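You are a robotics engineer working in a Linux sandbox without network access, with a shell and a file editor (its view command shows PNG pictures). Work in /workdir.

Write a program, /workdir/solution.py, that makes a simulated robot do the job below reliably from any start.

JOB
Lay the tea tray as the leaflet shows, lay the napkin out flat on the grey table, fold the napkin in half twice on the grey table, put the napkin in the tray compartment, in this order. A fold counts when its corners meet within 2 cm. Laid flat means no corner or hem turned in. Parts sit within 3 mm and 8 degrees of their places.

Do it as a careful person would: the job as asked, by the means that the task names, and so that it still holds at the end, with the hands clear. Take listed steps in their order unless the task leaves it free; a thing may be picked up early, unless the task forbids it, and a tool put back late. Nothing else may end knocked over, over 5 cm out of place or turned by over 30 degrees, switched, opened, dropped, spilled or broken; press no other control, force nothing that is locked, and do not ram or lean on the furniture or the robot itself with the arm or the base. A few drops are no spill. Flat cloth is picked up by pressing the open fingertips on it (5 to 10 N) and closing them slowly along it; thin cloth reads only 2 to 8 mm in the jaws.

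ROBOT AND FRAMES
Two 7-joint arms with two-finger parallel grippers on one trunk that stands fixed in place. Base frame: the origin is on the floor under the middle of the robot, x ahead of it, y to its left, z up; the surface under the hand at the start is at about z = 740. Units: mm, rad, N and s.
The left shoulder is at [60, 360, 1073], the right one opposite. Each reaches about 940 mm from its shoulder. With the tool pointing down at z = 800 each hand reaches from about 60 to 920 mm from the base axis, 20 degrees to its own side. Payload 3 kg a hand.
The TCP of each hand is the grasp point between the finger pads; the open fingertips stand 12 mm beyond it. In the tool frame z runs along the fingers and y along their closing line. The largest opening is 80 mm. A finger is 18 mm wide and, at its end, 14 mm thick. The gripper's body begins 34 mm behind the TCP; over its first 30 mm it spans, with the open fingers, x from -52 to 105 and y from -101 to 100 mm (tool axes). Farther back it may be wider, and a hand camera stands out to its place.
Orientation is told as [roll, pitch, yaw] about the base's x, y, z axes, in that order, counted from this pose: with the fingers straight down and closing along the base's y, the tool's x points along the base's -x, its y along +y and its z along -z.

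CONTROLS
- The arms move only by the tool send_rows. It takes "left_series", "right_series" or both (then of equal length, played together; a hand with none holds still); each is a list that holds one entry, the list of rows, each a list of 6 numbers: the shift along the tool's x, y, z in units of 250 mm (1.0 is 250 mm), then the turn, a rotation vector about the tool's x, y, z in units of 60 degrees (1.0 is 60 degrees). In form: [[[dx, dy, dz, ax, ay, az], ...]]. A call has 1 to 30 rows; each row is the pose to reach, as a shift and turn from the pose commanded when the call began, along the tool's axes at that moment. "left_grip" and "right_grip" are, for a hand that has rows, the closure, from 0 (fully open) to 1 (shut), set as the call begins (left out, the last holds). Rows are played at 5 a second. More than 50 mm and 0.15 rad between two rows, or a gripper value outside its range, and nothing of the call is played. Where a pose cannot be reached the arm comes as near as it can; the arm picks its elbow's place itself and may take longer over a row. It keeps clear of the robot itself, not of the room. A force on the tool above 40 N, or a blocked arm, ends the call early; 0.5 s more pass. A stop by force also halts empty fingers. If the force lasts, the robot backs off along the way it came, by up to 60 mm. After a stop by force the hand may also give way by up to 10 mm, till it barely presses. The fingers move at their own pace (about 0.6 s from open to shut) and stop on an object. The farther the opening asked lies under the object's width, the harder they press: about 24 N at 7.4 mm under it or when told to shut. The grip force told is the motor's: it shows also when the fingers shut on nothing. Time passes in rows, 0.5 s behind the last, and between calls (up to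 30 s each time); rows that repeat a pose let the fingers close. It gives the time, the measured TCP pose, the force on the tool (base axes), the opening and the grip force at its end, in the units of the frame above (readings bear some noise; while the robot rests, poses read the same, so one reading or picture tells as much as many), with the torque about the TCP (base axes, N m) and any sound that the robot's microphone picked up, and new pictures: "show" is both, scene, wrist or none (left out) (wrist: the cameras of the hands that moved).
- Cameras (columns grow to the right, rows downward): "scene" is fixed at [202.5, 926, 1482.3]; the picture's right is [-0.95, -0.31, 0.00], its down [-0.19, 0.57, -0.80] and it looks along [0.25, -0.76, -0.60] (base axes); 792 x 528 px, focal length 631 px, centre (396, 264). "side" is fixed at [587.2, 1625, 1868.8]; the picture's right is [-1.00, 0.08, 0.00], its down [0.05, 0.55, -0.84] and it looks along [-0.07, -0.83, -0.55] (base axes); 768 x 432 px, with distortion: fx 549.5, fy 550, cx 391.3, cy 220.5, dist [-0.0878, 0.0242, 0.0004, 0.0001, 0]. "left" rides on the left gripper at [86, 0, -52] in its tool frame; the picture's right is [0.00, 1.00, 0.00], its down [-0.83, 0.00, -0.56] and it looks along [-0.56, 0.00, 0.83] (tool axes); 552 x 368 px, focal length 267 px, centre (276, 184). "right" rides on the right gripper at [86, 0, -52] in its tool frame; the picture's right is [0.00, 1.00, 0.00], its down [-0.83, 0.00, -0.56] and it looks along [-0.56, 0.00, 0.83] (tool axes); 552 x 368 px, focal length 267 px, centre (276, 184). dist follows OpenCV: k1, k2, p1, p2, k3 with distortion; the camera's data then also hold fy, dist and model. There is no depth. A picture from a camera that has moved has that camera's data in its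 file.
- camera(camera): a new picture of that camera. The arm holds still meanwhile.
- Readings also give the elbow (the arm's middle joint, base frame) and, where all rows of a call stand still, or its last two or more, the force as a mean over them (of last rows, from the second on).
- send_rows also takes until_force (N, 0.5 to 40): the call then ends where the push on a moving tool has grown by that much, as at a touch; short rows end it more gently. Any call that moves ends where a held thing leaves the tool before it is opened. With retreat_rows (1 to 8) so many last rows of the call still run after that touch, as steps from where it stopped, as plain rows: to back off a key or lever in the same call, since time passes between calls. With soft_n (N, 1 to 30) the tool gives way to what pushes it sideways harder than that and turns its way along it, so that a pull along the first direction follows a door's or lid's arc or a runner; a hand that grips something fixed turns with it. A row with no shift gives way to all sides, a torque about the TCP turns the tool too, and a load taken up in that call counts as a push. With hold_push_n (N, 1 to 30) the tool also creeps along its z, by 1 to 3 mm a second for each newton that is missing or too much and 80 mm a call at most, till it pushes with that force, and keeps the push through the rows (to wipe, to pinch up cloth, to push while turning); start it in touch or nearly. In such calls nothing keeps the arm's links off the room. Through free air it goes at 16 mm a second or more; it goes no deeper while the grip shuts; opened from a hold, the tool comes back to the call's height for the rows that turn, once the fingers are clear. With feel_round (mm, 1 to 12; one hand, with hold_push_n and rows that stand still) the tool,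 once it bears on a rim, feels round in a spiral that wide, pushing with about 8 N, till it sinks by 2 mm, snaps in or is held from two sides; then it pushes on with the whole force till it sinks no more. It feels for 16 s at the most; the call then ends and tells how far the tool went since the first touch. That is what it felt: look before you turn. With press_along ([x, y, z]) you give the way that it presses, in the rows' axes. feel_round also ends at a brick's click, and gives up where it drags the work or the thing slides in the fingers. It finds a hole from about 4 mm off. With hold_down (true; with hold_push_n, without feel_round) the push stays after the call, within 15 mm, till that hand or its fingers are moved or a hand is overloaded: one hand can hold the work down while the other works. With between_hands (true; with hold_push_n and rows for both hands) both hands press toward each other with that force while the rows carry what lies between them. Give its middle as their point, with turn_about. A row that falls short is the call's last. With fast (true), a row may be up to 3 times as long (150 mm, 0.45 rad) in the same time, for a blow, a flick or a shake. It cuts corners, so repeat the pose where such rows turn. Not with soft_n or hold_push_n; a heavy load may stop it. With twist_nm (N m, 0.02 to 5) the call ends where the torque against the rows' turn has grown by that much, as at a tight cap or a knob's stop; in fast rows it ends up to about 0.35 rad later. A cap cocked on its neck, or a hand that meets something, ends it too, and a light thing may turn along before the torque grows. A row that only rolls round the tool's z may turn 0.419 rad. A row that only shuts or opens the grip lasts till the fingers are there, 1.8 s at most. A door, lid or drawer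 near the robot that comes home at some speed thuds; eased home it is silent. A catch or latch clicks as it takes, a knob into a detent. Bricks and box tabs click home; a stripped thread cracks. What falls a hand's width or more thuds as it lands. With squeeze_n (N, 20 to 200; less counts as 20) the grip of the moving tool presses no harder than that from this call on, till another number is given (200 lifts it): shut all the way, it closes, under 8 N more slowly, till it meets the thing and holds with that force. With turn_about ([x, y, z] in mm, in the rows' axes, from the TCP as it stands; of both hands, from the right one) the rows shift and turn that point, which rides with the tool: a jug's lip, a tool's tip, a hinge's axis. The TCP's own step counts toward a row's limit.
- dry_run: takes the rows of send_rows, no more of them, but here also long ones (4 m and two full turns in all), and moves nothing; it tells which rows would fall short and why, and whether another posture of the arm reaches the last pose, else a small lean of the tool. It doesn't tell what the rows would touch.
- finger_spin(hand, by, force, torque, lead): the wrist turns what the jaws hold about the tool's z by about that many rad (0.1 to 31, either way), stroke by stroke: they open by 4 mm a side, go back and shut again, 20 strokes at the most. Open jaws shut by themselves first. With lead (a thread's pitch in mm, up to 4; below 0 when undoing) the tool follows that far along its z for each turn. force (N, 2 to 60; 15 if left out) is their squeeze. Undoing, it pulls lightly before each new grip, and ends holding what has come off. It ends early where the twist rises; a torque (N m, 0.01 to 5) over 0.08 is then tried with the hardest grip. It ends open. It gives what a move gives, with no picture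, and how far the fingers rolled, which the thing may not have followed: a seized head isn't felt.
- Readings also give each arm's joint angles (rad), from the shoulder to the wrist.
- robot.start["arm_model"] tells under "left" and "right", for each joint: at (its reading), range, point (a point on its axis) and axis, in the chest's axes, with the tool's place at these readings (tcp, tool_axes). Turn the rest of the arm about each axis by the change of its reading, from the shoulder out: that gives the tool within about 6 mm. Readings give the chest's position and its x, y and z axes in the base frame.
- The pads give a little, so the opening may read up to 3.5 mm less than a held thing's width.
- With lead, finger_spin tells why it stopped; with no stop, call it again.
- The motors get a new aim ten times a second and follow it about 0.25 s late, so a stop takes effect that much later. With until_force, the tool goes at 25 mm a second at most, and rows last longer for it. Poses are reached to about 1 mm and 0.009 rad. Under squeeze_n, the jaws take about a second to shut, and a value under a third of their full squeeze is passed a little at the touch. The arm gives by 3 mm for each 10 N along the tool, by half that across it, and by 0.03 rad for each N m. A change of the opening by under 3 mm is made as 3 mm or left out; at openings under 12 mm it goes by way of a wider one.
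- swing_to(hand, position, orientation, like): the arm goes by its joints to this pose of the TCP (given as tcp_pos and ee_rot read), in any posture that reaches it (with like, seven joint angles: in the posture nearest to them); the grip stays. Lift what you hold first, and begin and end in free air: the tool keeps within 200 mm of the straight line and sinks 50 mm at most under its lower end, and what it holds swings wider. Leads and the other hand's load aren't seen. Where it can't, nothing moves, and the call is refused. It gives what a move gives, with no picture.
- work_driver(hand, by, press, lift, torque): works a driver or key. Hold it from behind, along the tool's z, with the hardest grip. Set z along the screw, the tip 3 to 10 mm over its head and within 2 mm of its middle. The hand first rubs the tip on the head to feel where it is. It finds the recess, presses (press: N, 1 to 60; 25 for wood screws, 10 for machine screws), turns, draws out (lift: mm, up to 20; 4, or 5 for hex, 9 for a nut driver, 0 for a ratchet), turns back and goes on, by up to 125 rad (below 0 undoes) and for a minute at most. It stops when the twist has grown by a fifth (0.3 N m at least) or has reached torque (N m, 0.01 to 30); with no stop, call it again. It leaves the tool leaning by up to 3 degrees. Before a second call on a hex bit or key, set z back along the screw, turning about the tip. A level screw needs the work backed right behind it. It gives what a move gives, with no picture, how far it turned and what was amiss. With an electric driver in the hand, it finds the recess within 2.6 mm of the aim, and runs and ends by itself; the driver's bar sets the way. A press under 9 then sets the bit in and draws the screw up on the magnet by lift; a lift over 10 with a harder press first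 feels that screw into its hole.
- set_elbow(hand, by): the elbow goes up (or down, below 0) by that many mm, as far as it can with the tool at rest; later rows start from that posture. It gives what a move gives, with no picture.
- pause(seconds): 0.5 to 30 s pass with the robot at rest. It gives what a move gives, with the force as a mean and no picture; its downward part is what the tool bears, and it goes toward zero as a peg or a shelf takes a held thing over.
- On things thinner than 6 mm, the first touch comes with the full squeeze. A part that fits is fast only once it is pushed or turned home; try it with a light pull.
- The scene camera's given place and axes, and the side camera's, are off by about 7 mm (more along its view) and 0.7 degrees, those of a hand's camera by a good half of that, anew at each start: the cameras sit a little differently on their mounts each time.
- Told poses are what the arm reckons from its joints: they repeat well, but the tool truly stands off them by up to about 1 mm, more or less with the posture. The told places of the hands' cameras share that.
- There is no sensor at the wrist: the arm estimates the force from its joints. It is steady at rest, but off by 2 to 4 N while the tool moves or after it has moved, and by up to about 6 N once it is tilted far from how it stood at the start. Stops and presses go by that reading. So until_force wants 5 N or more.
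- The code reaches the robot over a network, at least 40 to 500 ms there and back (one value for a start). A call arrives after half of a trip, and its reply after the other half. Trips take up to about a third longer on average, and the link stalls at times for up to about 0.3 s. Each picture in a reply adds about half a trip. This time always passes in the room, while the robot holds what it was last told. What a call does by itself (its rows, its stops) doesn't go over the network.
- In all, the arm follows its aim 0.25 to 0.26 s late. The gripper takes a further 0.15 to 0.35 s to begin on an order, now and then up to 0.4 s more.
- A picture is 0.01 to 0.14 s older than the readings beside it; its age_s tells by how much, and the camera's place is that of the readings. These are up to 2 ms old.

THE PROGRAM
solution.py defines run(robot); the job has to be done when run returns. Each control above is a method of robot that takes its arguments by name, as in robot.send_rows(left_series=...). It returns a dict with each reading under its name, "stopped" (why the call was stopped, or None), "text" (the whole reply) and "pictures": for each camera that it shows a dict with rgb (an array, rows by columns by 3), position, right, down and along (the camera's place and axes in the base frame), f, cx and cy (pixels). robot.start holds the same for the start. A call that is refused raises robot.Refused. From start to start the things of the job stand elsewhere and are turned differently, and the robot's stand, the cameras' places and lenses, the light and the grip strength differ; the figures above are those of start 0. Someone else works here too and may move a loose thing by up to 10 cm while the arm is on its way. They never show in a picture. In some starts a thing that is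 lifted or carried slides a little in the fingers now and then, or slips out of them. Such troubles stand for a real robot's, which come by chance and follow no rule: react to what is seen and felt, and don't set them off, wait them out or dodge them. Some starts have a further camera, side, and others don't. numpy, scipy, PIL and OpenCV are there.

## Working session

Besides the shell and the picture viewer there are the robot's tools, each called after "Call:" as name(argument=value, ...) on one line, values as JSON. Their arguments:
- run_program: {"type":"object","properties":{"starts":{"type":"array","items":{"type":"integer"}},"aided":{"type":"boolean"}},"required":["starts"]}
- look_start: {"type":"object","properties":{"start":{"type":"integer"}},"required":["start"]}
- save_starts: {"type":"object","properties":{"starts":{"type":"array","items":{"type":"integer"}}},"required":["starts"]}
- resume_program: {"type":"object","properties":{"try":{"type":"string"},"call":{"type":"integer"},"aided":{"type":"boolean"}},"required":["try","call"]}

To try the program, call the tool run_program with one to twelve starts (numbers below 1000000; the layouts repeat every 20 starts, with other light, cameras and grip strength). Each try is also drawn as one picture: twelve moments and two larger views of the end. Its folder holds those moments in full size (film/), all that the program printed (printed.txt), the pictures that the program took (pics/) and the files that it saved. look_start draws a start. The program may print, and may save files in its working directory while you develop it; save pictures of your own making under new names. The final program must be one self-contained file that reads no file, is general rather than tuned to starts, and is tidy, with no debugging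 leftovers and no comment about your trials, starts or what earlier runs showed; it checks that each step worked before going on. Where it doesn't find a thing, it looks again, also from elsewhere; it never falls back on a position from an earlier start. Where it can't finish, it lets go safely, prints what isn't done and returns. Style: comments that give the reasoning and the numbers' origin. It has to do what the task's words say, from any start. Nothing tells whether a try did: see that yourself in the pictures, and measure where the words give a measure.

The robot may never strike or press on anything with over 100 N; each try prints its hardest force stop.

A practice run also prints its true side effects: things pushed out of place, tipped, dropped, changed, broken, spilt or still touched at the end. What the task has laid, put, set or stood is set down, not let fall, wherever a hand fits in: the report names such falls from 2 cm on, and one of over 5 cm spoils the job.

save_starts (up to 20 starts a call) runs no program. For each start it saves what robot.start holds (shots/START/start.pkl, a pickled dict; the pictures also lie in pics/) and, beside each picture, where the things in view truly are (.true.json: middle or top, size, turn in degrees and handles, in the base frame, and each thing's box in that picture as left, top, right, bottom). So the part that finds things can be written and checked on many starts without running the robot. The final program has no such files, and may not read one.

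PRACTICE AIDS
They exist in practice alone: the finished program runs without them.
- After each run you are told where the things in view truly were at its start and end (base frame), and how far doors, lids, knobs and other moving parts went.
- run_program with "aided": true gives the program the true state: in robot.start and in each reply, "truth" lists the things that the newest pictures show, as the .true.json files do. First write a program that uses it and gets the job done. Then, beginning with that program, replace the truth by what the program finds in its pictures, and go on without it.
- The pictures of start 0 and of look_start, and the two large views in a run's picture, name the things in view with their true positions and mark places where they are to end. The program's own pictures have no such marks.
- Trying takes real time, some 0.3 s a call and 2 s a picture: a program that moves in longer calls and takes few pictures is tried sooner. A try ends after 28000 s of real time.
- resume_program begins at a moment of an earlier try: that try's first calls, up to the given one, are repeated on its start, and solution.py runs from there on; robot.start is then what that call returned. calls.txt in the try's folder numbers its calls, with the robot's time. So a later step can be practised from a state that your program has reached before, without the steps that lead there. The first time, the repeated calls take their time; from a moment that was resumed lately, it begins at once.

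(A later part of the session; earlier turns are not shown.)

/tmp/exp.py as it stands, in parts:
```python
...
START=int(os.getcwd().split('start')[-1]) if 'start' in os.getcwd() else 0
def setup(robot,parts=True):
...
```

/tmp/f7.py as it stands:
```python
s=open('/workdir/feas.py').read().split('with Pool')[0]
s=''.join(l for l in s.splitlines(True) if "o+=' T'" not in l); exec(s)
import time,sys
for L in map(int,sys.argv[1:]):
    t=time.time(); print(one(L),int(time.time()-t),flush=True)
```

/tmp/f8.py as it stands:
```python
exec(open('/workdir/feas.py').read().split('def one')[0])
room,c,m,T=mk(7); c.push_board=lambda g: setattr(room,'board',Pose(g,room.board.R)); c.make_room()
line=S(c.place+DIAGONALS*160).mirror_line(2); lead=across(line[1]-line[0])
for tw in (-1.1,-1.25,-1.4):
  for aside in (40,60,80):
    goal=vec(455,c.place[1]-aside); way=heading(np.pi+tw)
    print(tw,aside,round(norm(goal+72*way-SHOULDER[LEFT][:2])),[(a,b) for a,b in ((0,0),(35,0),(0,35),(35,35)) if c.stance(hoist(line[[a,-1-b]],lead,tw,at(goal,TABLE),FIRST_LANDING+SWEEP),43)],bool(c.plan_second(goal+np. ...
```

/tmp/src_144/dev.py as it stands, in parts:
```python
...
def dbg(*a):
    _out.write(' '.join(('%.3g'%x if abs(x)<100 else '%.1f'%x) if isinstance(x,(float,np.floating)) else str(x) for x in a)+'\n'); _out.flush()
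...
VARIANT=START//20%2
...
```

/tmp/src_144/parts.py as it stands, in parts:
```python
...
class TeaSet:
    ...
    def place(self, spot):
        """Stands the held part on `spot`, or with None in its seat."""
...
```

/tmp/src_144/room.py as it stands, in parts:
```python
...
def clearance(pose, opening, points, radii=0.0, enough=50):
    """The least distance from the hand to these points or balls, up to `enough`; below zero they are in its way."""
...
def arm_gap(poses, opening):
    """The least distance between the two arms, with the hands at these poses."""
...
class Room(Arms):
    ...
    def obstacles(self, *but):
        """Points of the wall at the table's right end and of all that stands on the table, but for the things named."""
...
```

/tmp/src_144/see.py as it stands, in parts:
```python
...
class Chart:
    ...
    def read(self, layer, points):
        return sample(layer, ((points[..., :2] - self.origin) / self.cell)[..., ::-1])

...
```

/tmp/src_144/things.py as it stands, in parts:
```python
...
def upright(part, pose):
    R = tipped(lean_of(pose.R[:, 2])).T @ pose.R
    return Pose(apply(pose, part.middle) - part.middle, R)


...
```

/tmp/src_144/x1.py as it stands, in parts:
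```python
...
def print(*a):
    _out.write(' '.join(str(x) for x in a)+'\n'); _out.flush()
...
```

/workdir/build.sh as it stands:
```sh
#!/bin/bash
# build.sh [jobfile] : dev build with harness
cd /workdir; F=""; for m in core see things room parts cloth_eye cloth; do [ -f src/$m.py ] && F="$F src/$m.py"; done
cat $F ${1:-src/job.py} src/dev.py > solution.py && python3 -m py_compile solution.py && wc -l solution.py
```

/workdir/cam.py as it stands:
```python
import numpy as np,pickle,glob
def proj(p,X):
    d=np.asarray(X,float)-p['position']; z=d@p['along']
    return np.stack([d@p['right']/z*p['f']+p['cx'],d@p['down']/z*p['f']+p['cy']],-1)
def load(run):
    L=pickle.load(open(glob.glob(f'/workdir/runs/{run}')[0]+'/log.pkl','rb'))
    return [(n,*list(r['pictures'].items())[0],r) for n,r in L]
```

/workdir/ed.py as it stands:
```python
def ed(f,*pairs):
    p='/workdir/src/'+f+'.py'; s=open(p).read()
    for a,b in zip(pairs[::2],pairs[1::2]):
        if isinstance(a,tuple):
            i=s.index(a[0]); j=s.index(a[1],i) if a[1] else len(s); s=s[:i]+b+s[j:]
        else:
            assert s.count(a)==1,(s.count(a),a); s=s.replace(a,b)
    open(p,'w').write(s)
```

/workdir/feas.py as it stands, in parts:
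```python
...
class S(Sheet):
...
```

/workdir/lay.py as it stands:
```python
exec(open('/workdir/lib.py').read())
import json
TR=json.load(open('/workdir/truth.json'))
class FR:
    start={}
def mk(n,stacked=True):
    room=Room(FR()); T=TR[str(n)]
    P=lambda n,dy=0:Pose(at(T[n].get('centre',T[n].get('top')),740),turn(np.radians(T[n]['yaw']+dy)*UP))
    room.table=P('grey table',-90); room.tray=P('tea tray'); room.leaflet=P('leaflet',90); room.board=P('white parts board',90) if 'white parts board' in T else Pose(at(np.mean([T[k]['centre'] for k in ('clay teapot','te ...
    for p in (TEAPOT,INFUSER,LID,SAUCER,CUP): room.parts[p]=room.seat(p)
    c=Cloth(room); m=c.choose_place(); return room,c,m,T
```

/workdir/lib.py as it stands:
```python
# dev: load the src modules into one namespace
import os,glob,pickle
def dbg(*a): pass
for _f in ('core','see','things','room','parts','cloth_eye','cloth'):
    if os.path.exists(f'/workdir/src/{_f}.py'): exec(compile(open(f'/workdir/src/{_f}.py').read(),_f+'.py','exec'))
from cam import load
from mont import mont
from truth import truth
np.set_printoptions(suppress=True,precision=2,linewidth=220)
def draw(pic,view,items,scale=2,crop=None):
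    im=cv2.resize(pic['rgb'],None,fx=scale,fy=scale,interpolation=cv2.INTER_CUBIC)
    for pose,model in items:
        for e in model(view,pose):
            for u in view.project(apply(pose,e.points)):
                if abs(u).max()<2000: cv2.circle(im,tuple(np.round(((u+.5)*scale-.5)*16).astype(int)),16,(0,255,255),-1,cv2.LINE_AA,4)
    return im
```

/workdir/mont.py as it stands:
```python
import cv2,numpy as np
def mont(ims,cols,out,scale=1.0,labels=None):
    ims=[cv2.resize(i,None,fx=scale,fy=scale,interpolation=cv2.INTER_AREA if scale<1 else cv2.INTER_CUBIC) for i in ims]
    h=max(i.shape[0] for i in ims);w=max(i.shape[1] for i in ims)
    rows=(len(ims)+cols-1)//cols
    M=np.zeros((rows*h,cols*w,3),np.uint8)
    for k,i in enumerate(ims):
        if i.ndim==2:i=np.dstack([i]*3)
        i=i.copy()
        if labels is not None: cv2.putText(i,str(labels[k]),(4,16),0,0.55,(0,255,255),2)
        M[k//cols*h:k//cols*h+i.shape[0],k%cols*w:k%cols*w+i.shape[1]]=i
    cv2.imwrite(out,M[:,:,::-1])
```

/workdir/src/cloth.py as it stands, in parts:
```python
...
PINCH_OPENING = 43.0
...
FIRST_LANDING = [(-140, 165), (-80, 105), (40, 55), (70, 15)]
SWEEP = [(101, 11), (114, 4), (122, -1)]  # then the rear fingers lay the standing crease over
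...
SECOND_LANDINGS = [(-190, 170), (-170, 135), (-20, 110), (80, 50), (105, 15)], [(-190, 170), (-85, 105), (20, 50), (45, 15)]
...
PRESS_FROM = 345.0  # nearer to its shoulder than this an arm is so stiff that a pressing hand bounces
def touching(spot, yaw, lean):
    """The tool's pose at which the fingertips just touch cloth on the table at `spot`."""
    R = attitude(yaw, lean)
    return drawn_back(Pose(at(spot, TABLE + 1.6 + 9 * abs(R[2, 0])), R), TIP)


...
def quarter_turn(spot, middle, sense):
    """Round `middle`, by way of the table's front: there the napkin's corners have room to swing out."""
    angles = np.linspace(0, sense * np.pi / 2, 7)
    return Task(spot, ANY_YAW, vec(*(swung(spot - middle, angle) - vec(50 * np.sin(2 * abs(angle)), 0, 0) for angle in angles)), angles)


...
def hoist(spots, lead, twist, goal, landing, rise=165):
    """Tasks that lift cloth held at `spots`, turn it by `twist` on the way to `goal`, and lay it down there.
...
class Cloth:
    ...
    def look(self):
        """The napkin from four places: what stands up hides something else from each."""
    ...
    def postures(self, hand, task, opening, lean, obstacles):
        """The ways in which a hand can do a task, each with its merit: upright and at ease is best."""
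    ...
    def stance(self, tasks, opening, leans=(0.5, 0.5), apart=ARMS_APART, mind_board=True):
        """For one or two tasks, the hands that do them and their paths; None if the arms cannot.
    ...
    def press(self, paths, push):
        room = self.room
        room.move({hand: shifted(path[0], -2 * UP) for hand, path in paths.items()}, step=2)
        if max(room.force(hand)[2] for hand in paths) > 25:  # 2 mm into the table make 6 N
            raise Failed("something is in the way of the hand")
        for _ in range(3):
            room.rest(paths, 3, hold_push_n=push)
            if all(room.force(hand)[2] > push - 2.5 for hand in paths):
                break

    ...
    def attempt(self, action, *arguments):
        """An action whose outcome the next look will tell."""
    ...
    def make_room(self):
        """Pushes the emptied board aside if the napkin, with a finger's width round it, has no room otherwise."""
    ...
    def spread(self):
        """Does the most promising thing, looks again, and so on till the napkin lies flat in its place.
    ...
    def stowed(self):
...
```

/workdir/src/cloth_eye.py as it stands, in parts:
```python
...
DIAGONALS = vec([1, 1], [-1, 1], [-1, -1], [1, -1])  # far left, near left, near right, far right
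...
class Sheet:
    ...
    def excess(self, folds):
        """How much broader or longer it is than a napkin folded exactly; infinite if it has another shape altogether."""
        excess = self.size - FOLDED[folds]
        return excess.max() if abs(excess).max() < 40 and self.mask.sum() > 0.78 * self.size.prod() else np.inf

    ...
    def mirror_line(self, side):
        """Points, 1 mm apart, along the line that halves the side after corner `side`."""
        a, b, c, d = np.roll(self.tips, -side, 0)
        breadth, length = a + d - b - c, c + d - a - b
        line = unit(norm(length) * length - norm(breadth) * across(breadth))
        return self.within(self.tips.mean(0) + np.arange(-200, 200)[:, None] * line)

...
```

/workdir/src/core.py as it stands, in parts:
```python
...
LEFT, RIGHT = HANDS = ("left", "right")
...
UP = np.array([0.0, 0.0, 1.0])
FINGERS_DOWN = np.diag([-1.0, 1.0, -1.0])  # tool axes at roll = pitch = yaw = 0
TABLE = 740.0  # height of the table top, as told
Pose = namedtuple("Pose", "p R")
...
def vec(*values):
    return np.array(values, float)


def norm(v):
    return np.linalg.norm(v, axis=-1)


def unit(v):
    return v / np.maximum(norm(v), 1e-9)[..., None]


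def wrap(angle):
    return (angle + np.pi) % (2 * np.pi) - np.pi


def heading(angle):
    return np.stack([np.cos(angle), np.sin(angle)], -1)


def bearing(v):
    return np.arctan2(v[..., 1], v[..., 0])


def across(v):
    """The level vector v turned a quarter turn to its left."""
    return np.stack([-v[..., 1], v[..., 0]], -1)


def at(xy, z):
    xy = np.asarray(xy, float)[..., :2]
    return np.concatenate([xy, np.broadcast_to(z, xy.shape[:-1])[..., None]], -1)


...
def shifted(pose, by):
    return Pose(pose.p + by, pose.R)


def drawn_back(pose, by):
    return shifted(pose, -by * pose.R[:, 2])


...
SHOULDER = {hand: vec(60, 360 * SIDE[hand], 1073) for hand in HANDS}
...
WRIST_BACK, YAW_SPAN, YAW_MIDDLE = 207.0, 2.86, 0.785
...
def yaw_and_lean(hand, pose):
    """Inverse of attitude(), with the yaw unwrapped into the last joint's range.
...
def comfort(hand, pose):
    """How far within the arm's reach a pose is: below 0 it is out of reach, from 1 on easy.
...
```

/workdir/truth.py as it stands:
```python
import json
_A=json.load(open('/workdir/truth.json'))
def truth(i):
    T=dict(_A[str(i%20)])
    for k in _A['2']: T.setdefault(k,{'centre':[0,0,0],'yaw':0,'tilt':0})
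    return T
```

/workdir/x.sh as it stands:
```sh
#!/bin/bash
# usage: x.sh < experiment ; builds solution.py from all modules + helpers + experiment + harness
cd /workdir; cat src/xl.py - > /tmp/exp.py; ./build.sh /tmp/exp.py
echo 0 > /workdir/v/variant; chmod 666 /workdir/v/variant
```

```bash
cd /workdir && for s in 67 61; do grep -A26 -m1 "^FOLD 2" runs/144_start$s/out.txt | tail -22 | sed -E "s/ send_rows//; s/\]\[[^]]*\]/]/g; s/ (rt|t)[0-9.]+//g; s/the force on.*/STOP/; s/'//g; s/(left|right)_grip/g/g; s/hold_push_n/P/; s/(\.[0-9][0-9])[0-9]+/\1/g; s/ +/ /g; s/([LR])\[[^,]*,[^,]*,/\1[/g" | cut -c1-130 | head -$((s==67?18:13)); done
```

```text
 #523 R[837.5] w79.4 F[-1.1,0.7,-0.6] 
 #524 {g: 0.46, g: 0.46} L[760.1] w42.9 F[0.2,2.9,0.0] R[757.5] w42.5 F[0.5,1.7,-0.2] 
 #525 {g: 0.46, g: 0.46} L[759.9] w42.9 F[0.22,2.86,-0.4] R[757.4] w42.5 F[0.64,1.67,-0.44] 
 #526 L[755.4] w42.9 F[0.7,3.0,1.2] R[754.3] w42.5 F[-0.2,0.5,4.1] 
 #527 {P: 15.0} L[755.8] w42.9 F[-2.15,2.77,14.54] R[754.5] w42.5 F[0.6,0.71,7.41] stopped in row 2 (left hand): STOP
 #528 {P: 15.0} L[756.1] w42.9 F[-1.09,3.15,11.84] R[754.5] w42.5 F[-0.92,-1.35,10.01] stopped in row 3 (left hand): STOP
 #529 {P: 15.0} L[756.4] w42.9 F[-1.22,3.94,9.94] R[754.4] w42.5 F[-0.37,-0.33,10.18] stopped in row 3 (left hand): STOP
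 #530 {g: 0.63, g: 0.63, P: 15.0} L[755.9] w33.0 F[-1.8,2.6,0.2] R[754.5] w27.9 F[0.0,2.2,0.9] stopped in row 1 (left hand): STOP
 #531 L[755.5] w27.9 F[0.4,1.2,-0.4] R[754.7] w27.9 F[-0.9,0.6,-0.4] stopped in row 4 (left hand): STOP
 #532 {P: 15.0} L[756.2] w27.9 F[-2.32,3.79,10.74] R[754.7] w27.9 F[-1.16,-0.55,10.43] stopped in row 3 (left hand): STOP
 #533 {P: 15.0} L[755.4] w27.9 F[-2.18,3.1,9.39] R[754.5] w27.9 F[-1.11,0.47,4.79] stopped in row 3 (left hand): STOP
 #534 {P: 15.0} L[757.6] w27.9 F[-2.24,3.83,10.85] R[754.2] w27.9 F[-1.35,-0.1,7.6] stopped in row 3 (left hand): STOP
 #535 {g: 0.63, g: 0.63, P: 15.0} L[756.8] w27.9 F[-1.57,2.27,12.39] R[754.4] w27.9 F[-1.77,-0.27,8.13] stopped in row 2 (left han
 #536 L[755.7] w27.9 F[1.7,4.1,1.6] R[754.5] w27.9 F[-0.5,1.9,0.8] stopped in row 5 (left hand): STOP
 #537 {P: 15.0} L[756.0] w27.9 F[-1.28,3.77,10.14] R[754.4] w27.9 F[-1.45,0.64,8.77] stopped in row 3 (left hand): STOP
 #538 {P: 15.0} L[756.1] w27.9 F[-3.23,4.1,11.68] R[754.4] w27.9 F[-0.05,1.03,8.84] stopped in row 3 (left hand): STOP
 #539 {P: 15.0} L[756.0] w27.9 F[-2.3,3.6,13.77] R[754.6] w27.9 F[0.35,1.09,3.32] stopped in row 2 (left hand): STOP
 #540 {g: 0.63, g: 0.63, P: 15.0} L[756.7] w27.9 F[-1.16,2.42,11.59] R[754.6] w27.9 F[-1.18,0.5,8.29] stopped in row 2 (left hand)
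 #458 R[838.1] w80.0 F[0.8,1.2,1.6] 
 #459 {g: 0.46, g: 0.46} L[760.1] w43.0 F[0.8,1.4,-0.1] R[758.4] w43.0 F[0.4,1.6,1.8] 
 #460 {g: 0.46, g: 0.46} L[760.1] w43.0 F[0.97,1.28,-0.2] R[758.3] w43.0 F[0.24,1.43,1.96] 
 #461 L[756.0] w43.0 F[0.2,-0.9,9.2] R[754.4] w43.0 F[0.8,3.0,5.8] 
 #462 {P: 15.0} L[756.0] w43.0 F[-1.22,0.8,14.14] R[754.3] w43.2 F[-1.38,1.68,13.01] 
 #463 {g: 0.63, g: 0.63, P: 15.0} L[755.9] w27.2 F[-0.11,0.87,16.45] R[754.3] w27.9 F[-2.03,0.33,16.19] 
 #464 L[763.7] w27.9 F[0.8,-0.1,-0.8] R[761.0] w27.3 F[2.0,1.4,1.6] 
 #465 {g: 0.19, g: 0.19} L[763.8] w64.0 F[0.94,-0.05,-0.68] R[761.2] w64.4 F[2.1,1.87,1.48] 
 #466 L[756.0] w64.0 F[1.2,0.7,5.2] R[754.6] w64.4 F[0.2,0.0,5.7] 
 #467 {P: 15.0} L[755.9] w64.0 F[-0.74,1.98,12.9] R[754.5] w64.4 F[-0.28,-1.51,12.84] 
 #468 {g: 0.62, g: 0.62, P: 15.0} L[756.2] w29.6 F[2.66,0.1,15.53] R[754.4] w30.0 F[1.11,1.36,15.29] 
 #469 L[763.9] w29.9 F[2.1,1.7,1.0] R[760.9] w30.3 F[-0.5,2.8,1.4] 
 #470 L[767.1] w29.9 F[1.9,-0.1,-1.0] R[764.2] w30.3 F[0.5,2.7,3.0] 
```

```bash
cd /workdir && sed -i 's/for tw in (-1.1,-1.25,-1.4)/import sys\nfor tw in eval(sys.argv[1])/; s/(40,60,80)/(28,15,-10)/; s/vec(455,/vec(468,/; s/((0,0),(35,0),(0,35),(35,35))/((0,0),(35,0))/' /tmp/f8.py; (timeout 60 python3 /tmp/f8.py '[-1.25,-1.1]' & timeout 60 python3 /tmp/f8.py '[-1.4,-1.55]'; wait); grep -n "LEAFLET_HALF\s*[,=]\|TRAY_HALF\s*[,=].*vec" src/things.py src/room.py | head -3;  grep -n "def obstacles" -A16 src/room.py
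```

```text
-1.25 28 394 [(35, 0)] False
-1.4 28 404 [] False
-1.25 15 392 [(35, 0)] False
-1.4 15 402 [] True
-1.4 -10 398 [] True
-1.25 -10 388 [] False
-1.55 28 414 [] False
-1.1 28 385 [(0, 0), (35, 0)] True
-1.55 15 412 [] True
-1.1 15 383 [(35, 0)] True
-1.55 -10 409 [] False
-1.1 -10 379 [] True
src/things.py:7:TABLE_HALF, BOARD_HALF, TRAY_HALF, LEAFLET_HALF = vec(345, 637), vec(140, 90), vec(120, 162), vec(96, 210)
229:    def obstacles(self, *but):
230-        """Points of the wall at the table's right end and of all that stands on the table, but for the things named."""
231-        rims = [np.linspace(*ends, 70) for half in (TRAY_HALF, TRAY_HALF - TRAY_WALL) for _, _, ends in sides(half)]
232-        rims.append(grid((TRAY_HALF[0], TRAY_WALL / 2), 5) + vec(0, DIVIDER_Y, 0))
233-        wall = box(np.arange(-345, 345, 25), [-TABLE_HALF[1]], np.arange(0, 700, 25))
234-        return np.vstack([apply(self.tray, at(np.vstack(rims), TRAY_RIM)), apply(self.table, wall), self.leaflet_points(),
235-                          *([] if "napkin" in but else [self.napkin]),
236-                          *(apply(pose, part.points) for part, pose in self.parts.items() if part not in but)])
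237-
238-    # ------------------------------------------------------------ moving
239-
240-    def route(self, hand, goal, load):
241-        """Waypoints to `goal`: the straight line, or else the least rise and detour that keep clear and within reach.
242-
243-        load: points of what the hand holds, in the tool frame.
244-        """
245-        start, obstacles, routes = self.pose(hand), self.obstacles(), []
```

```bash
cd /workdir && cat > /tmp/b1.py <<'E'
exec(open('/workdir/lib.py').read())
import re
rows={}
for f in glob.glob('runs/*/out.txt'):
    for l in open(f):
        if 'hold_push_n' not in l: continue
        P=re.search(r"hold_push_n': ([0-9.]+)",l)
        if not P: continue
        P=float(P.group(1))
        for h,p,r in re.findall(r' ([LR])(\[[^]]*\])(\[[^]]*\])',l):
            hand=LEFT if h=='L' else RIGHT; p=vec(*eval(p)); R=Rotation.from_euler('xyz',eval(r)).as_matrix()@FINGERS_DOWN
            d=norm(p[:2]-SHOULDER[hand][:2])
            if d>425 or p[2]>762: continue
            u=unit((p-SHOULDER[hand])[:2]); le=-R[:2,2]@u
            k=(int(d//20*20),round(le/0.15)*0.15,P>9); a=rows.setdefault(k,[0,0,set()]); a[0]+=1; a[1]+='passed' in l and (hand in l.split('stopped')[-1] or 'hand)' not in l); a[2].add(f)
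for k in sorted(rows):
    if k[0]>=320: print(k[0],'%.2f'%k[1],'F' if k[2] else 's','%d/%d (%d)'%(rows[k][1],rows[k][0],len(rows[k][2])),end=' | ')
E
python3 /tmp/b1.py; python3 - <<'E'
import pickle
L=pickle.load(open('/workdir/runs/144_start67/log.pkl','rb'))
for n,r in L:
    if 'shut' in n: print(n,r['state']['left_joint angles'],r['state']['left_elbow'],r['state']['left_tcp_pos'])
E
```

```text
320 0.00 s 0/1 (1) | 320 0.15 s 0/2 (2) | 320 0.30 s 1/3 (2) | 320 0.45 s 0/1 (1) | 340 -0.15 s 2/9 (5) | 340 0.00 s 3/80 (34) | 340 0.00 F 0/2 (1) | 340 0.15 s 0/9 (7) | 340 0.30 s 0/2 (2) | 360 -0.15 s 4/12 (7) | 360 -0.15 F 26/26 (1) | 360 0.00 s 2/90 (42) | 360 0.00 F 0/2 (2) | 360 0.15 s 0/12 (12) | 360 0.30 s 0/4 (3) | 380 -0.30 s 0/3 (3) | 380 -0.15 s 2/10 (8) | 380 0.00 s 1/55 (29) | 380 0.00 F 0/9 (4) | 380 0.15 s 0/6 (5) | 380 0.30 s 0/1 (1) | 400 -0.30 s 1/3 (2) | 400 -0.30 F 0/2 (1) | 400 -0.15 s 1/22 (14) | 400 -0.15 F 1/2 (1) | 400 0.00 s 1/57 (34) | 400 0.15 s 0/5 (3) | 400 0.45 s 1/1 (1) | 420 -0.15 s 1/3 (3) | 420 -0.15 F 3/5 (1) | 420 0.00 s 1/20 (17) | 420 0.15 s 0/1 (1) | #498 shut [-0.354, 0.38, 0.291, 2.627, 0.775, 0.234, 0.731] [247.0, 403.9, 1336.8] [447.3, 384.5, 755.3]
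#499 shut [-0.354, 0.38, 0.291, 2.627, 0.775, 0.234, 0.731] [247.0, 403.9, 1336.8] [447.3, 384.5, 755.3]
#561 shut [-0.586, 0.494, 0.876, 2.752, 0.922, -0.197, -1.85] [259.3, 415.9, 1326.0] [420.3, 265.9, 767.8]
#562 shut [-0.586, 0.494, 0.876, 2.752, 0.922, -0.197, -1.85] [259.3, 415.9, 1326.0] [420.3, 265.9, 767.8]
```

```bash
cd /workdir && cat > /tmp/ed4.py <<'E'
from ed import ed
ed('cloth',
'''        if any(norm(task.spot + offset[:2] - SHOULDER[hand][:2]) < PRESS_FROM for offset in task.offsets if offset[2] == 0):
            return
''','',
'''            ease = min(comfort(hand, pose) for pose in path + [shifted(path[k], 137 * UP) for k in (0, -1)])
''','''            pressing = [drawn_back(pose, back).p for pose, offset in zip(path, task.offsets) if not offset[2] for back in (0, WRIST_BACK)]
            if any(norm((point - SHOULDER[hand])[:2]) < PRESS_FROM for point in pressing):
                continue
            ease = min(comfort(hand, pose) for pose in path + [shifted(path[k], 137 * UP) for k in (0, -1)])
''',
'# nearer to its shoulder than this an arm is so stiff that a pressing hand bounces','# with the hand or the wrist nearer to the shoulder, a pressing arm bounces',
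'(-1.1, -1.4, -0.9), (20, 55)','(-1.1, -0.9), (20, 55)',
'''            # It lands with the ends of the next fold 64 mm behind the goal and 72 ahead of it, give or take 15.
            way = heading(bearing(lead) + twist)
            if norm(goal + 72 * way - SHOULDER[LEFT][:2]) < PRESS_FROM + 45:  # a firm push bounces sooner
                continue
            paths = self.stance(hoist(line[[a, -1 - b]], lead, twist, at(goal, TABLE), FIRST_LANDING + SWEEP), PINCH_OPENING)
            if paths and self.plan_second(goal + np.outer((-79, 57), way), [0]):
                break
''','''            # The open hems land up to 79 mm behind the goal, where the right hand must have room to stand upright.
            way = heading(bearing(lead) + twist)
            if clearance(touching(goal - 79 * way, bearing(way), (0, 0)), 80, self.room.obstacles("napkin")) < 6:
                continue
            if paths := self.stance(hoist(line[[a, -1 - b]], lead, twist, at(goal, TABLE), FIRST_LANDING + SWEEP), PINCH_OPENING):
                break
''',
'def plan_second(self, ends, leans):','def plan_second(self, ends):',
'itertools.product(leans, SECOND_LANDINGS','itertools.product((0, 0.13, 0.28), SECOND_LANDINGS',
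'self.plan_second(line[[0, -1]], (0, 0.13, 0.28))','self.plan_second(line[[0, -1]])')
E
python3 /tmp/ed4.py; (timeout 100 python3 /tmp/f7.py 7 12 3 & timeout 100 python3 /tmp/f7.py 17 0 6 8 16; wait) | sed 's/len 137//'
```

```text
L17 [462.   8.] F 1  [0.0 0.0] -1.1 0 0 20 15 F 2  [0.28 0.0]  d471 mid[403.  -3.] edge79 KNOCK 40 [0.28 0.28] 168.0 STOW 0.23 [right] 0.13 6
L0 [546. 128.] F 1  [0.5 0.28] -1.1 0 0 55 15 F 2  [0.36 0.0]  d437 mid[487.  75.] edge113 KNOCK 40 [0.28 0.5] 168.0 STOW -0.05 [left] 0.13 7
L6 [486. 122.] F 1  [0.5 0.5] -1.1 0 0 20 40 F 2  [0.36 0.0]  d429 mid[427.  71.] edge53 KNOCK 40 [0.28 0.28] 168.0 STOW 0.0 [right] 0.00 5
L8 [504.  32.] F 1  [0.28 0.13] -1.1 0 0 20 40 F 2  [0.36 0.0]  d495 mid[445.   3.] edge121 KNOCK 40 [0.28 0.28] 168.0 STOW 0.02 [right] 0.00 6
L7 [450. 236.] F 1  [0.28 0.13] -1.1 0 0 20 40 FAIL d390 mid[430. 246.] edge151 KNOCK 40 [0.13 0.5] 168.0 STOW -0.47 [left] 0.00 29
L16 [480.  38.] F 1  [0.0 0.0] -1.1 0 0 20 40 F 2  [0.36 0.0]  d472 mid[421.  -0.] edge47 KNOCK 40 [0.28 0.28] 168.0 STOW 0.12 [right] 0.13 5
L12 [534. 260.] F 1  [0.5 0.28] -1.1 0 0 55 40 F 2  [0.36 0.0]  d392 mid[475. 207.] edge101 KNOCK 40 [0.28 0.28] 168.0 STOW 0.54 [left] 0.13 12
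L3 [504. 146.] F 1  [0.0 0.13] -1.1 0 0 20 40 F 2  [0.36 0.0]  d434 mid[445.  95.] edge121 KNOCK 40 [0.13 0.5] 168.0 STOW 0.1 [right] 0.00 5
```

```bash
cd /workdir && cat > /tmp/f9.py <<'E'
exec(open('/workdir/feas.py').read().split('def one')[0])
room,c,m,T=mk(7); c.push_board=lambda g: setattr(room,'board',Pose(g,room.board.R)); c.make_room()
ob=room.obstacles('napkin'); print(room.board.p,[(p.name,q.p.round()) for p,q in room.parts.items()][::3])
line=S(c.place+DIAGONALS*160).mirror_line(2); l1=across(line[1]-line[0])
for tw,x,aside in ((-1.1,455,40),(-1.1,465,40),(-1.2,465,40),(-1.2,465,30)):
    goal=vec(x,236-aside); way=heading(np.pi+tw); ends=goal+np.outer((-64,72),way); lead=across(way); twist=wrap(bearing(-room.leaflet.R[:,0])-bearing(lead))
    T=hoist(ends,lead,twist,vec(440,236,TABLE),SECOND_LANDINGS[1]); print(tw,x,aside,bool(c.stance(hoist(line[[0,-1]],l1,tw,at(goal,TABLE),FIRST_LANDING+SWEEP),43)))
    O={h:[p for _,p in c.postures(h,t,64,0.5,ob)] for h,t in zip((RIGHT,LEFT),T)}
    d=lambda h,p:'%.2f%s'%(yaw_and_lean(h,p[0])[1]@way,'+-'[int(p[0].R[:2,0]@way<0)])
    print({h:' '.join(d(h,p) for p in O[h]) for h in O})
    print(sorted([(round(min(arm_gap({LEFT:a,RIGHT:b},64) for a,b in zip(l,r))),d(LEFT,l),d(RIGHT,r)) for l in O[LEFT] for r in O[RIGHT]])[-4:])
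E
timeout 100 python3 /tmp/f9.py;  grep "^FOLD 2" runs/144_start67/out.txt | head -1
```

```text
[464.63 561.03 740.  ] [('teapot', array([381.,  -7., 748.])), ('saucer', array([498.,  -7., 748.]))]
-1.1 455 40 True
{'right': '0.00- 0.13- -0.13- 0.28- 0.50-', 'left': '0.00+ -0.13+ 0.13+ -0.28+ -0.50+'}
[(-25, '0.00+', '0.00-'), (-5, '0.00+', '-0.13-'), (-2, '0.13+', '0.00-'), (19, '0.13+', '-0.13-')]
-1.1 465 40 True
{'right': '0.00- 0.13- -0.13- 0.28- 0.50-', 'left': '0.00+ -0.13+ 0.13+ -0.28+ 0.28+ -0.50+'}
[(0, '0.28+', '0.13-'), (19, '0.13+', '-0.13-'), (25, '0.28+', '0.00-'), (49, '0.28+', '-0.13-')]
-1.2 465 40 True
{'right': '0.00- 0.13- 0.28- 0.50-', 'left': '0.00+ -0.13+ 0.13+ -0.28+ 0.28+ 0.36+ -0.50+'}
[(2, '0.28+', '0.13-'), (15, '0.36+', '0.13-'), (26, '0.28+', '0.00-'), (41, '0.36+', '0.00-')]
-1.2 465 30 False
{'right': '0.00- 0.13- -0.13- 0.28- 0.50-', 'left': '0.00+ -0.13+ 0.13+ -0.28+ 0.28+ 0.36+ -0.50+'}
[(26, '0.28+', '0.00-'), (41, '0.36+', '0.00-'), (49, '0.28+', '-0.13-'), (63, '0.36+', '-0.13-')]
FOLD 2 lean [np.float64(0.28), np.float64(0.0)] len 141
```

```bash
cd /workdir && cat > /tmp/ed5.py <<'E'
from ed import ed
ed('cloth',
'for back in (0, WRIST_BACK)]','for back in (0, 170)]',
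'max(self.place[0] - back, 455)','max(self.place[0] - back, 465)',
'(-1.1, -0.9), (20, 55)','(-1.1, -1.2, -0.9), (20, 55)',
'''            # The open hems land up to 79 mm behind the goal, where the right hand must have room to stand upright.
            way = heading(bearing(lead) + twist)
            if clearance(touching(goal - 79 * way, bearing(way), (0, 0)), 80, self.room.obstacles("napkin")) < 6:
                continue
''','''            # For the next fold the right hand will stand up to 79 mm behind the goal, and the left wrist 145 mm ahead of it.
            way = heading(bearing(lead) + twist)
            right, wrist = touching(goal - 79 * way, bearing(way), (0, 0)), goal + 145 * way
            if clearance(right, 80, self.room.obstacles("napkin")) < 6 or norm(wrist - SHOULDER[LEFT][:2]) < PRESS_FROM + 5:
                continue
''',
'''SWEEP = [(101, 11), (114, 4), (122, -1)]''','''SWEEP = [(101, 11), (114, 4), (122, -1)]''')
ed('dev',
'''                s.log.append(('#%d %s'%(s.n,s.tag),{'pictures':{c:p},''','''                p=dict(p,rgb=_Jpg(p['rgb']))
                s.log.append(('#%d %s'%(s.n,s.tag),{'pictures':{c:p},''',
'class Spy:','''class _Jpg:
    def __init__(s,im): s.b=cv2.imencode('.jpg',im,[cv2.IMWRITE_JPEG_QUALITY,97,cv2.IMWRITE_JPEG_SAMPLING_FACTOR,cv2.IMWRITE_JPEG_SAMPLING_FACTOR_444])[1]
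    def __reduce__(s): return eval,("__import__('cv2').imdecode(b,1)",{'b':s.b})
class Spy:''')
E
python3 /tmp/ed5.py; cat > /tmp/e11.py <<'E'
def run(robot):
    room,c=setup(robot,2); globals()['LOOKS']=16
    if VARIANT: SWEEP[:]=[(101, 11), (114, 5), (145, 5)]
    s=c.spread()
    for k,step in enumerate((c.first_fold,c.second_fold,c.stow)):
        c.attempt(step,s)
        if k<2:
            s=c.look(); dbg('SHAPE',k+1,s.size)
            if s.excess(k+1)==np.inf: return
    c.stowed(); dbg(c.doubts)
E
(timeout 100 python3 /tmp/f7.py 7 12 13 & timeout 100 python3 /tmp/f7.py 17 6 16 3 9; wait) | sed 's/len 137//'; ./build.sh; timeout 250 python3 mock.py 144_61 370
```

```text
L17 [462.   8.] F 1  [0.0 0.0] -1.1 0 0 20 15 F 2  [0.28 0.0]  d479 mid[403.  -3.] edge79 KNOCK 40 [0.28 0.28] 168.0 STOW 0.23 [right] 0.13 6
L6 [486. 122.] F 1  [0.5 0.5] -1.1 0 0 20 40 F 2  [0.36 0.0]  d429 mid[427.  71.] edge53 KNOCK 40 [0.28 0.28] 168.0 STOW 0.0 [right] 0.00 6
L16 [480.  38.] F 1  [0.0 0.0] -1.1 0 0 20 40 F 2  [0.36 0.0]  d476 mid[421.  -0.] edge47 KNOCK 40 [0.28 0.28] 168.0 STOW 0.12 [right] 0.13 7
L7 [450. 236.] F 1  [0.5 0.13] -1.2 0 35 20 15 F 2  [0.28 0.13]  d384 mid[461. 237.] edge137 KNOCK 40 [0.28 0.28] 168.0 STOW -0.07 [left] 0.00 24
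L3 [504. 146.] F 1  [0.0 0.13] -1.1 0 0 20 40 F 2  [0.36 0.0]  d434 mid[445.  95.] edge121 KNOCK 40 [0.13 0.5] 168.0 STOW 0.1 [right] 0.00 6
L9 [546. 206.] F 1  [0.5 0.28] -1.1 0 0 20 40 F 2  [0.36 0.0]  d451 mid[487. 157.] edge113 KNOCK 40 [0.28 0.28] 168.0 STOW -0.12 [right] 0.00 14
L12 [534. 260.] F 1  [0.5 0.28] -1.1 0 0 55 40 F 2  [0.36 0.0]  d392 mid[475. 207.] edge101 KNOCK 40 [0.28 0.28] 168.0 STOW 0.54 [left] 0.13 16
L13 [480. -46.] F 1  [0.13 0.13] -1.1 0 0 20 40 F 2  [0.36 0.0]  d533 mid[421.   2.] edge97 KNOCK 40 [0.28 0.28] 168.0 STOW 0.14 [right] 0.00 6
2206 solution.py
Not done, nor what comes after it: the tea tray is not to be seen
calls 10 time 20 ok
```

```bash
cd /workdir && python3 - <<'E'
from ed import ed
ed('cloth','up to 79 mm behind','up to 72 mm behind','goal - 79 * way','goal - 72 * way','clearance(right, 80, self','clearance(right, 64, self')
E
./x.sh < /tmp/e11.py; grep -n "STAGE laid\|^FOLD 1" -B1 runs/144_start61/out.txt | cut -c1-30; grep ^SEE runs/144_start61/out.txt | cut -c1-32 | tail -5; (timeout 60 python3 /tmp/f7.py 7 17 | sed 's/len 137//' & timeout 100 python3 mock.py 144_61 $(grep ^SEE runs/144_start61/out.txt | tail -4 | head -1 | awk '{print $4-5}'); wait); grep -v "^  #\|^NAP\|^PIC\|^REL" /tmp/m_start61/out.txt | cut -c1-100 | head -30
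```

```text
2215 solution.py
369-CHECK cup 0.838 0.866 @[ 6
370:STAGE laid 254
--
598-STATE skew 0.537 astray 6.
599:FOLD 1 lean [np.float64(0.
SEE 8 call 406 spread 1.03 [([70
SEE 9 call 424 spread 1.05 [([70
SEE 10 call 453 spread 0.518 [([
SEE 11 call 491 spread 0.262 [([
SEE 12 call 515 spread 0.261 [([
ise Failed("the napkin is not to be seen")
Failed: the napkin is not to be seen

calls 31 time 10 Traceback (most recent call last):
  File "/workdir/solution.py", line 2177, in run
    try: _run(SPY)
         ~~~~^^^^^
  File "/workdir/solution.py", line 2121, in run
    s=c.spread()
  File "/workdir/solution.py", line 1906, in spread
    sheet = self.look()
  File "/workdir/solution.py", line 1608, in look
    sheet = Sheet(views, self.place)
  File "/workdir/solution.py", line 1395, in __init__
    raise Failed("the napkin is not to be seen")
Failed: the napkin is not to be seen


L7 [450. 236.] F 1  [0.5 0.13] -1.2 0 35 20 15 F 2  [0.28 0.13]  d384 mid[461. 237.] edge137 KNOCK 40 [0.28 0.28] 168.0 STOW -0.07 [left] 0.00 21
L17 [462.   8.] F 1  [0.0 0.0] -1.1 0 0 20 15 F 2  [0.28 0.0]  d479 mid[403.  -3.] edge79 KNOCK 40 [0.28 0.28] 168.0 STOW 0.23 [right] 0.13 5
MOUNT left [ 4.3  3.1  2.3 -0.4  0.3  0.3]
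MOUNT right [ 0.3 -0.9  4.4 -0.1 -0.3  0.2]
PLACE [558.  80.] 3.91
SEE 0 call 7 spread 1.05 [([701, 268], 1.0), ([382, 265], 1.0), ([380, -52], 1.0), ([702, -54], 1.0)

FLAWS [] 0
STATE skew 0.624 astray 33.5 stalled 0
DO drag (0, 3) 15.8 ['left', 'right'] [([691.0, 256.0], [17.0, -23.0]), ([692.0, -44.0], [14.0, -23.
SEE 1 call 25 spread 0.51 [([632, 213], 0.83), ([342, 64], 1.0), ([424, -74], 1.0), ([704, 77], 1.0)

FLAWS [(1, 211, 454, 121), (4, 211, 503, 31), (0, 208, 456, 124)] 184
STATE skew -8.26 astray 182.7 stalled 0
  nostance drag (1, 3) 91.1
DO drag (0, 2) 88.9 ['left', 'right'] [([623.0, 201.0], [78.0, 19.0]), ([414.0, -52.0], [-18.0, 2.0]
Traceback (most recent call last):
  File "/workdir/solution.py", line 2177, in run
    try: _run(SPY)
         ~~~~^^^^^
  File "/workdir/solution.py", line 2121, in run
    s=c.spread()
  File "/workdir/solution.py", line 1906, in spread
    sheet = self.look()
  File "/workdir/solution.py", line 1608, in look
    sheet = Sheet(views, self.place)
  File "/workdir/solution.py", line 1395, in __init__
    raise Failed("the napkin is not to be seen")
Failed: the napkin is not to be seen
```

```bash
cd /workdir && cat > /tmp/f9.py <<'E'
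exec(open('/workdir/feas.py').read().split('def one')[0])
for L in 7,17:
  room,c,m,T=mk(L); c.push_board=lambda g: setattr(room,'board',Pose(g,room.board.R)); c.make_room()
  for tw in -1.1,-1.2:
    way=heading(np.pi+tw); print(L,tw,[[round(clearance(touching(vec(465,c.place[1]-a)-k*way,bearing(way),(0,0)),64,room.obstacles('napkin'))) for k in (64,72,79)] for a in (40,33,25)],[round(norm(vec(465,c.place[1]-a)+145*way-SHOULDER[LEFT][:2])) for a in (40,33)])
E
python3 /tmp/f9.py & sed 's/s=c.spread()/s=c.look()/' /tmp/e11.py | ./x.sh; timeout 100 python3 mock.py 144_61 419; wait; grep -v "^  #\|^NAP\|^PIC\|^REL\|^$" /tmp/m_start61/out.txt | cut -c1-80 | tail -n +4
```

```text
2215 solution.py
7 -1.1 [[20, 18, 17], [25, 22, 21], [32, 28, 26]] [341, 340]
7 -1.2 [[6, 3, 3], [12, 7, 4], [20, 14, 9]] [354, 353]
17 -1.1 [[9, 1, -4], [15, 7, 0], [22, 14, 7]] [429, 425]
17 -1.2 [[9, 1, -4], [16, 8, 1], [23, 15, 8]] [436, 432]
ise Failed("the napkin is not to be seen")
Failed: the napkin is not to be seen

calls 78 time 64 Traceback (most recent call last):
  File "/workdir/solution.py", line 2177, in run
    try: _run(SPY)
         ~~~~^^^^^
  File "/workdir/solution.py", line 2125, in run
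    s=c.look(); dbg('SHAPE',k+1,s.size)
  File "/workdir/solution.py", line 1608, in look
    sheet = Sheet(views, self.place)
  File "/workdir/solution.py", line 1395, in __init__
    raise Failed("the napkin is not to be seen")
Failed: the napkin is not to be seen


SEE 0 call 7 spread 1.05 [([701, 268], 1.0), ([382, 265], 1.0), ([380, -52], 1.0
FOLD 1 lean [np.float64(0.5), np.float64(0.0)] -1.1 35 35 20 60
SHUT0 [163, 161, -160, -160]
SHUT ['r', 'l'] off [-0.0, -0.0] w [2, 2] draw [-21, -19, 16, 15] lat [2, -1, -1
None
SEE 1 call 44 spread 0.519 [([625, 219], 1.0), ([340, 71], 1.0), ([415, -72], 1.
SHAPE 1 [164.2 330.6]
FOLD 2 lean [np.float64(0.36), np.float64(0.0)] len 135
SHUT0 [165, -162, -164, 162]
SHUT ['r', 'l'] off [1.0, 1.0] w [2, 2] draw [-29, 29, 31, -28] lat [6, 4, 5, 2]
None
SEE 2 call 83 spread 0.263 [([619, 115], 1.0), ([470, 142], 1.0), ([442, -13], 1
KNOCK 40 [np.float64(0.28), np.float64(0.5)] 164.8
Traceback (most recent call last):
  File "/workdir/solution.py", line 2177, in run
    try: _run(SPY)
         ~~~~^^^^^
  File "/workdir/solution.py", line 2125, in run
    s=c.look(); dbg('SHAPE',k+1,s.size)
  File "/workdir/solution.py", line 1608, in look
    sheet = Sheet(views, self.place)
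  File "/workdir/solution.py", line 1395, in __init__
    raise Failed("the napkin is not to be seen")
Failed: the napkin is not to be seen
```

```bash
cd /workdir && python3 - <<'E'
from ed import ed
ed('cloth','(-1.1, -1.2, -0.9)','(-1.1, -1.16, -0.9)','< PRESS_FROM + 5:','< PRESS_FROM:')
s=open('/tmp/e11.py').read()
s=s.replace("    s=c.spread()\n","""    s=c.spread()
    if START in (4,22,14):
        e=1-2*(START==14)
        for r in ((160, -160), (130, -160), (160, -130), (130, -130), (95, -130), (130, -95), (0,))[6*(START==22):]:
            if paths:=c.stance([quarter_turn(s.middle+q*heading(e*np.pi/4),s.middle,e) for q in r],60): break
        dbg('DO forced turn',r); c.attempt(c.drag,paths,60); s=c.spread()
""")
open('/tmp/e11.py','w').write(s)
E
./x.sh < /tmp/e11.py; cp -r src /tmp/src_147
```

```text
2220 solution.py
```

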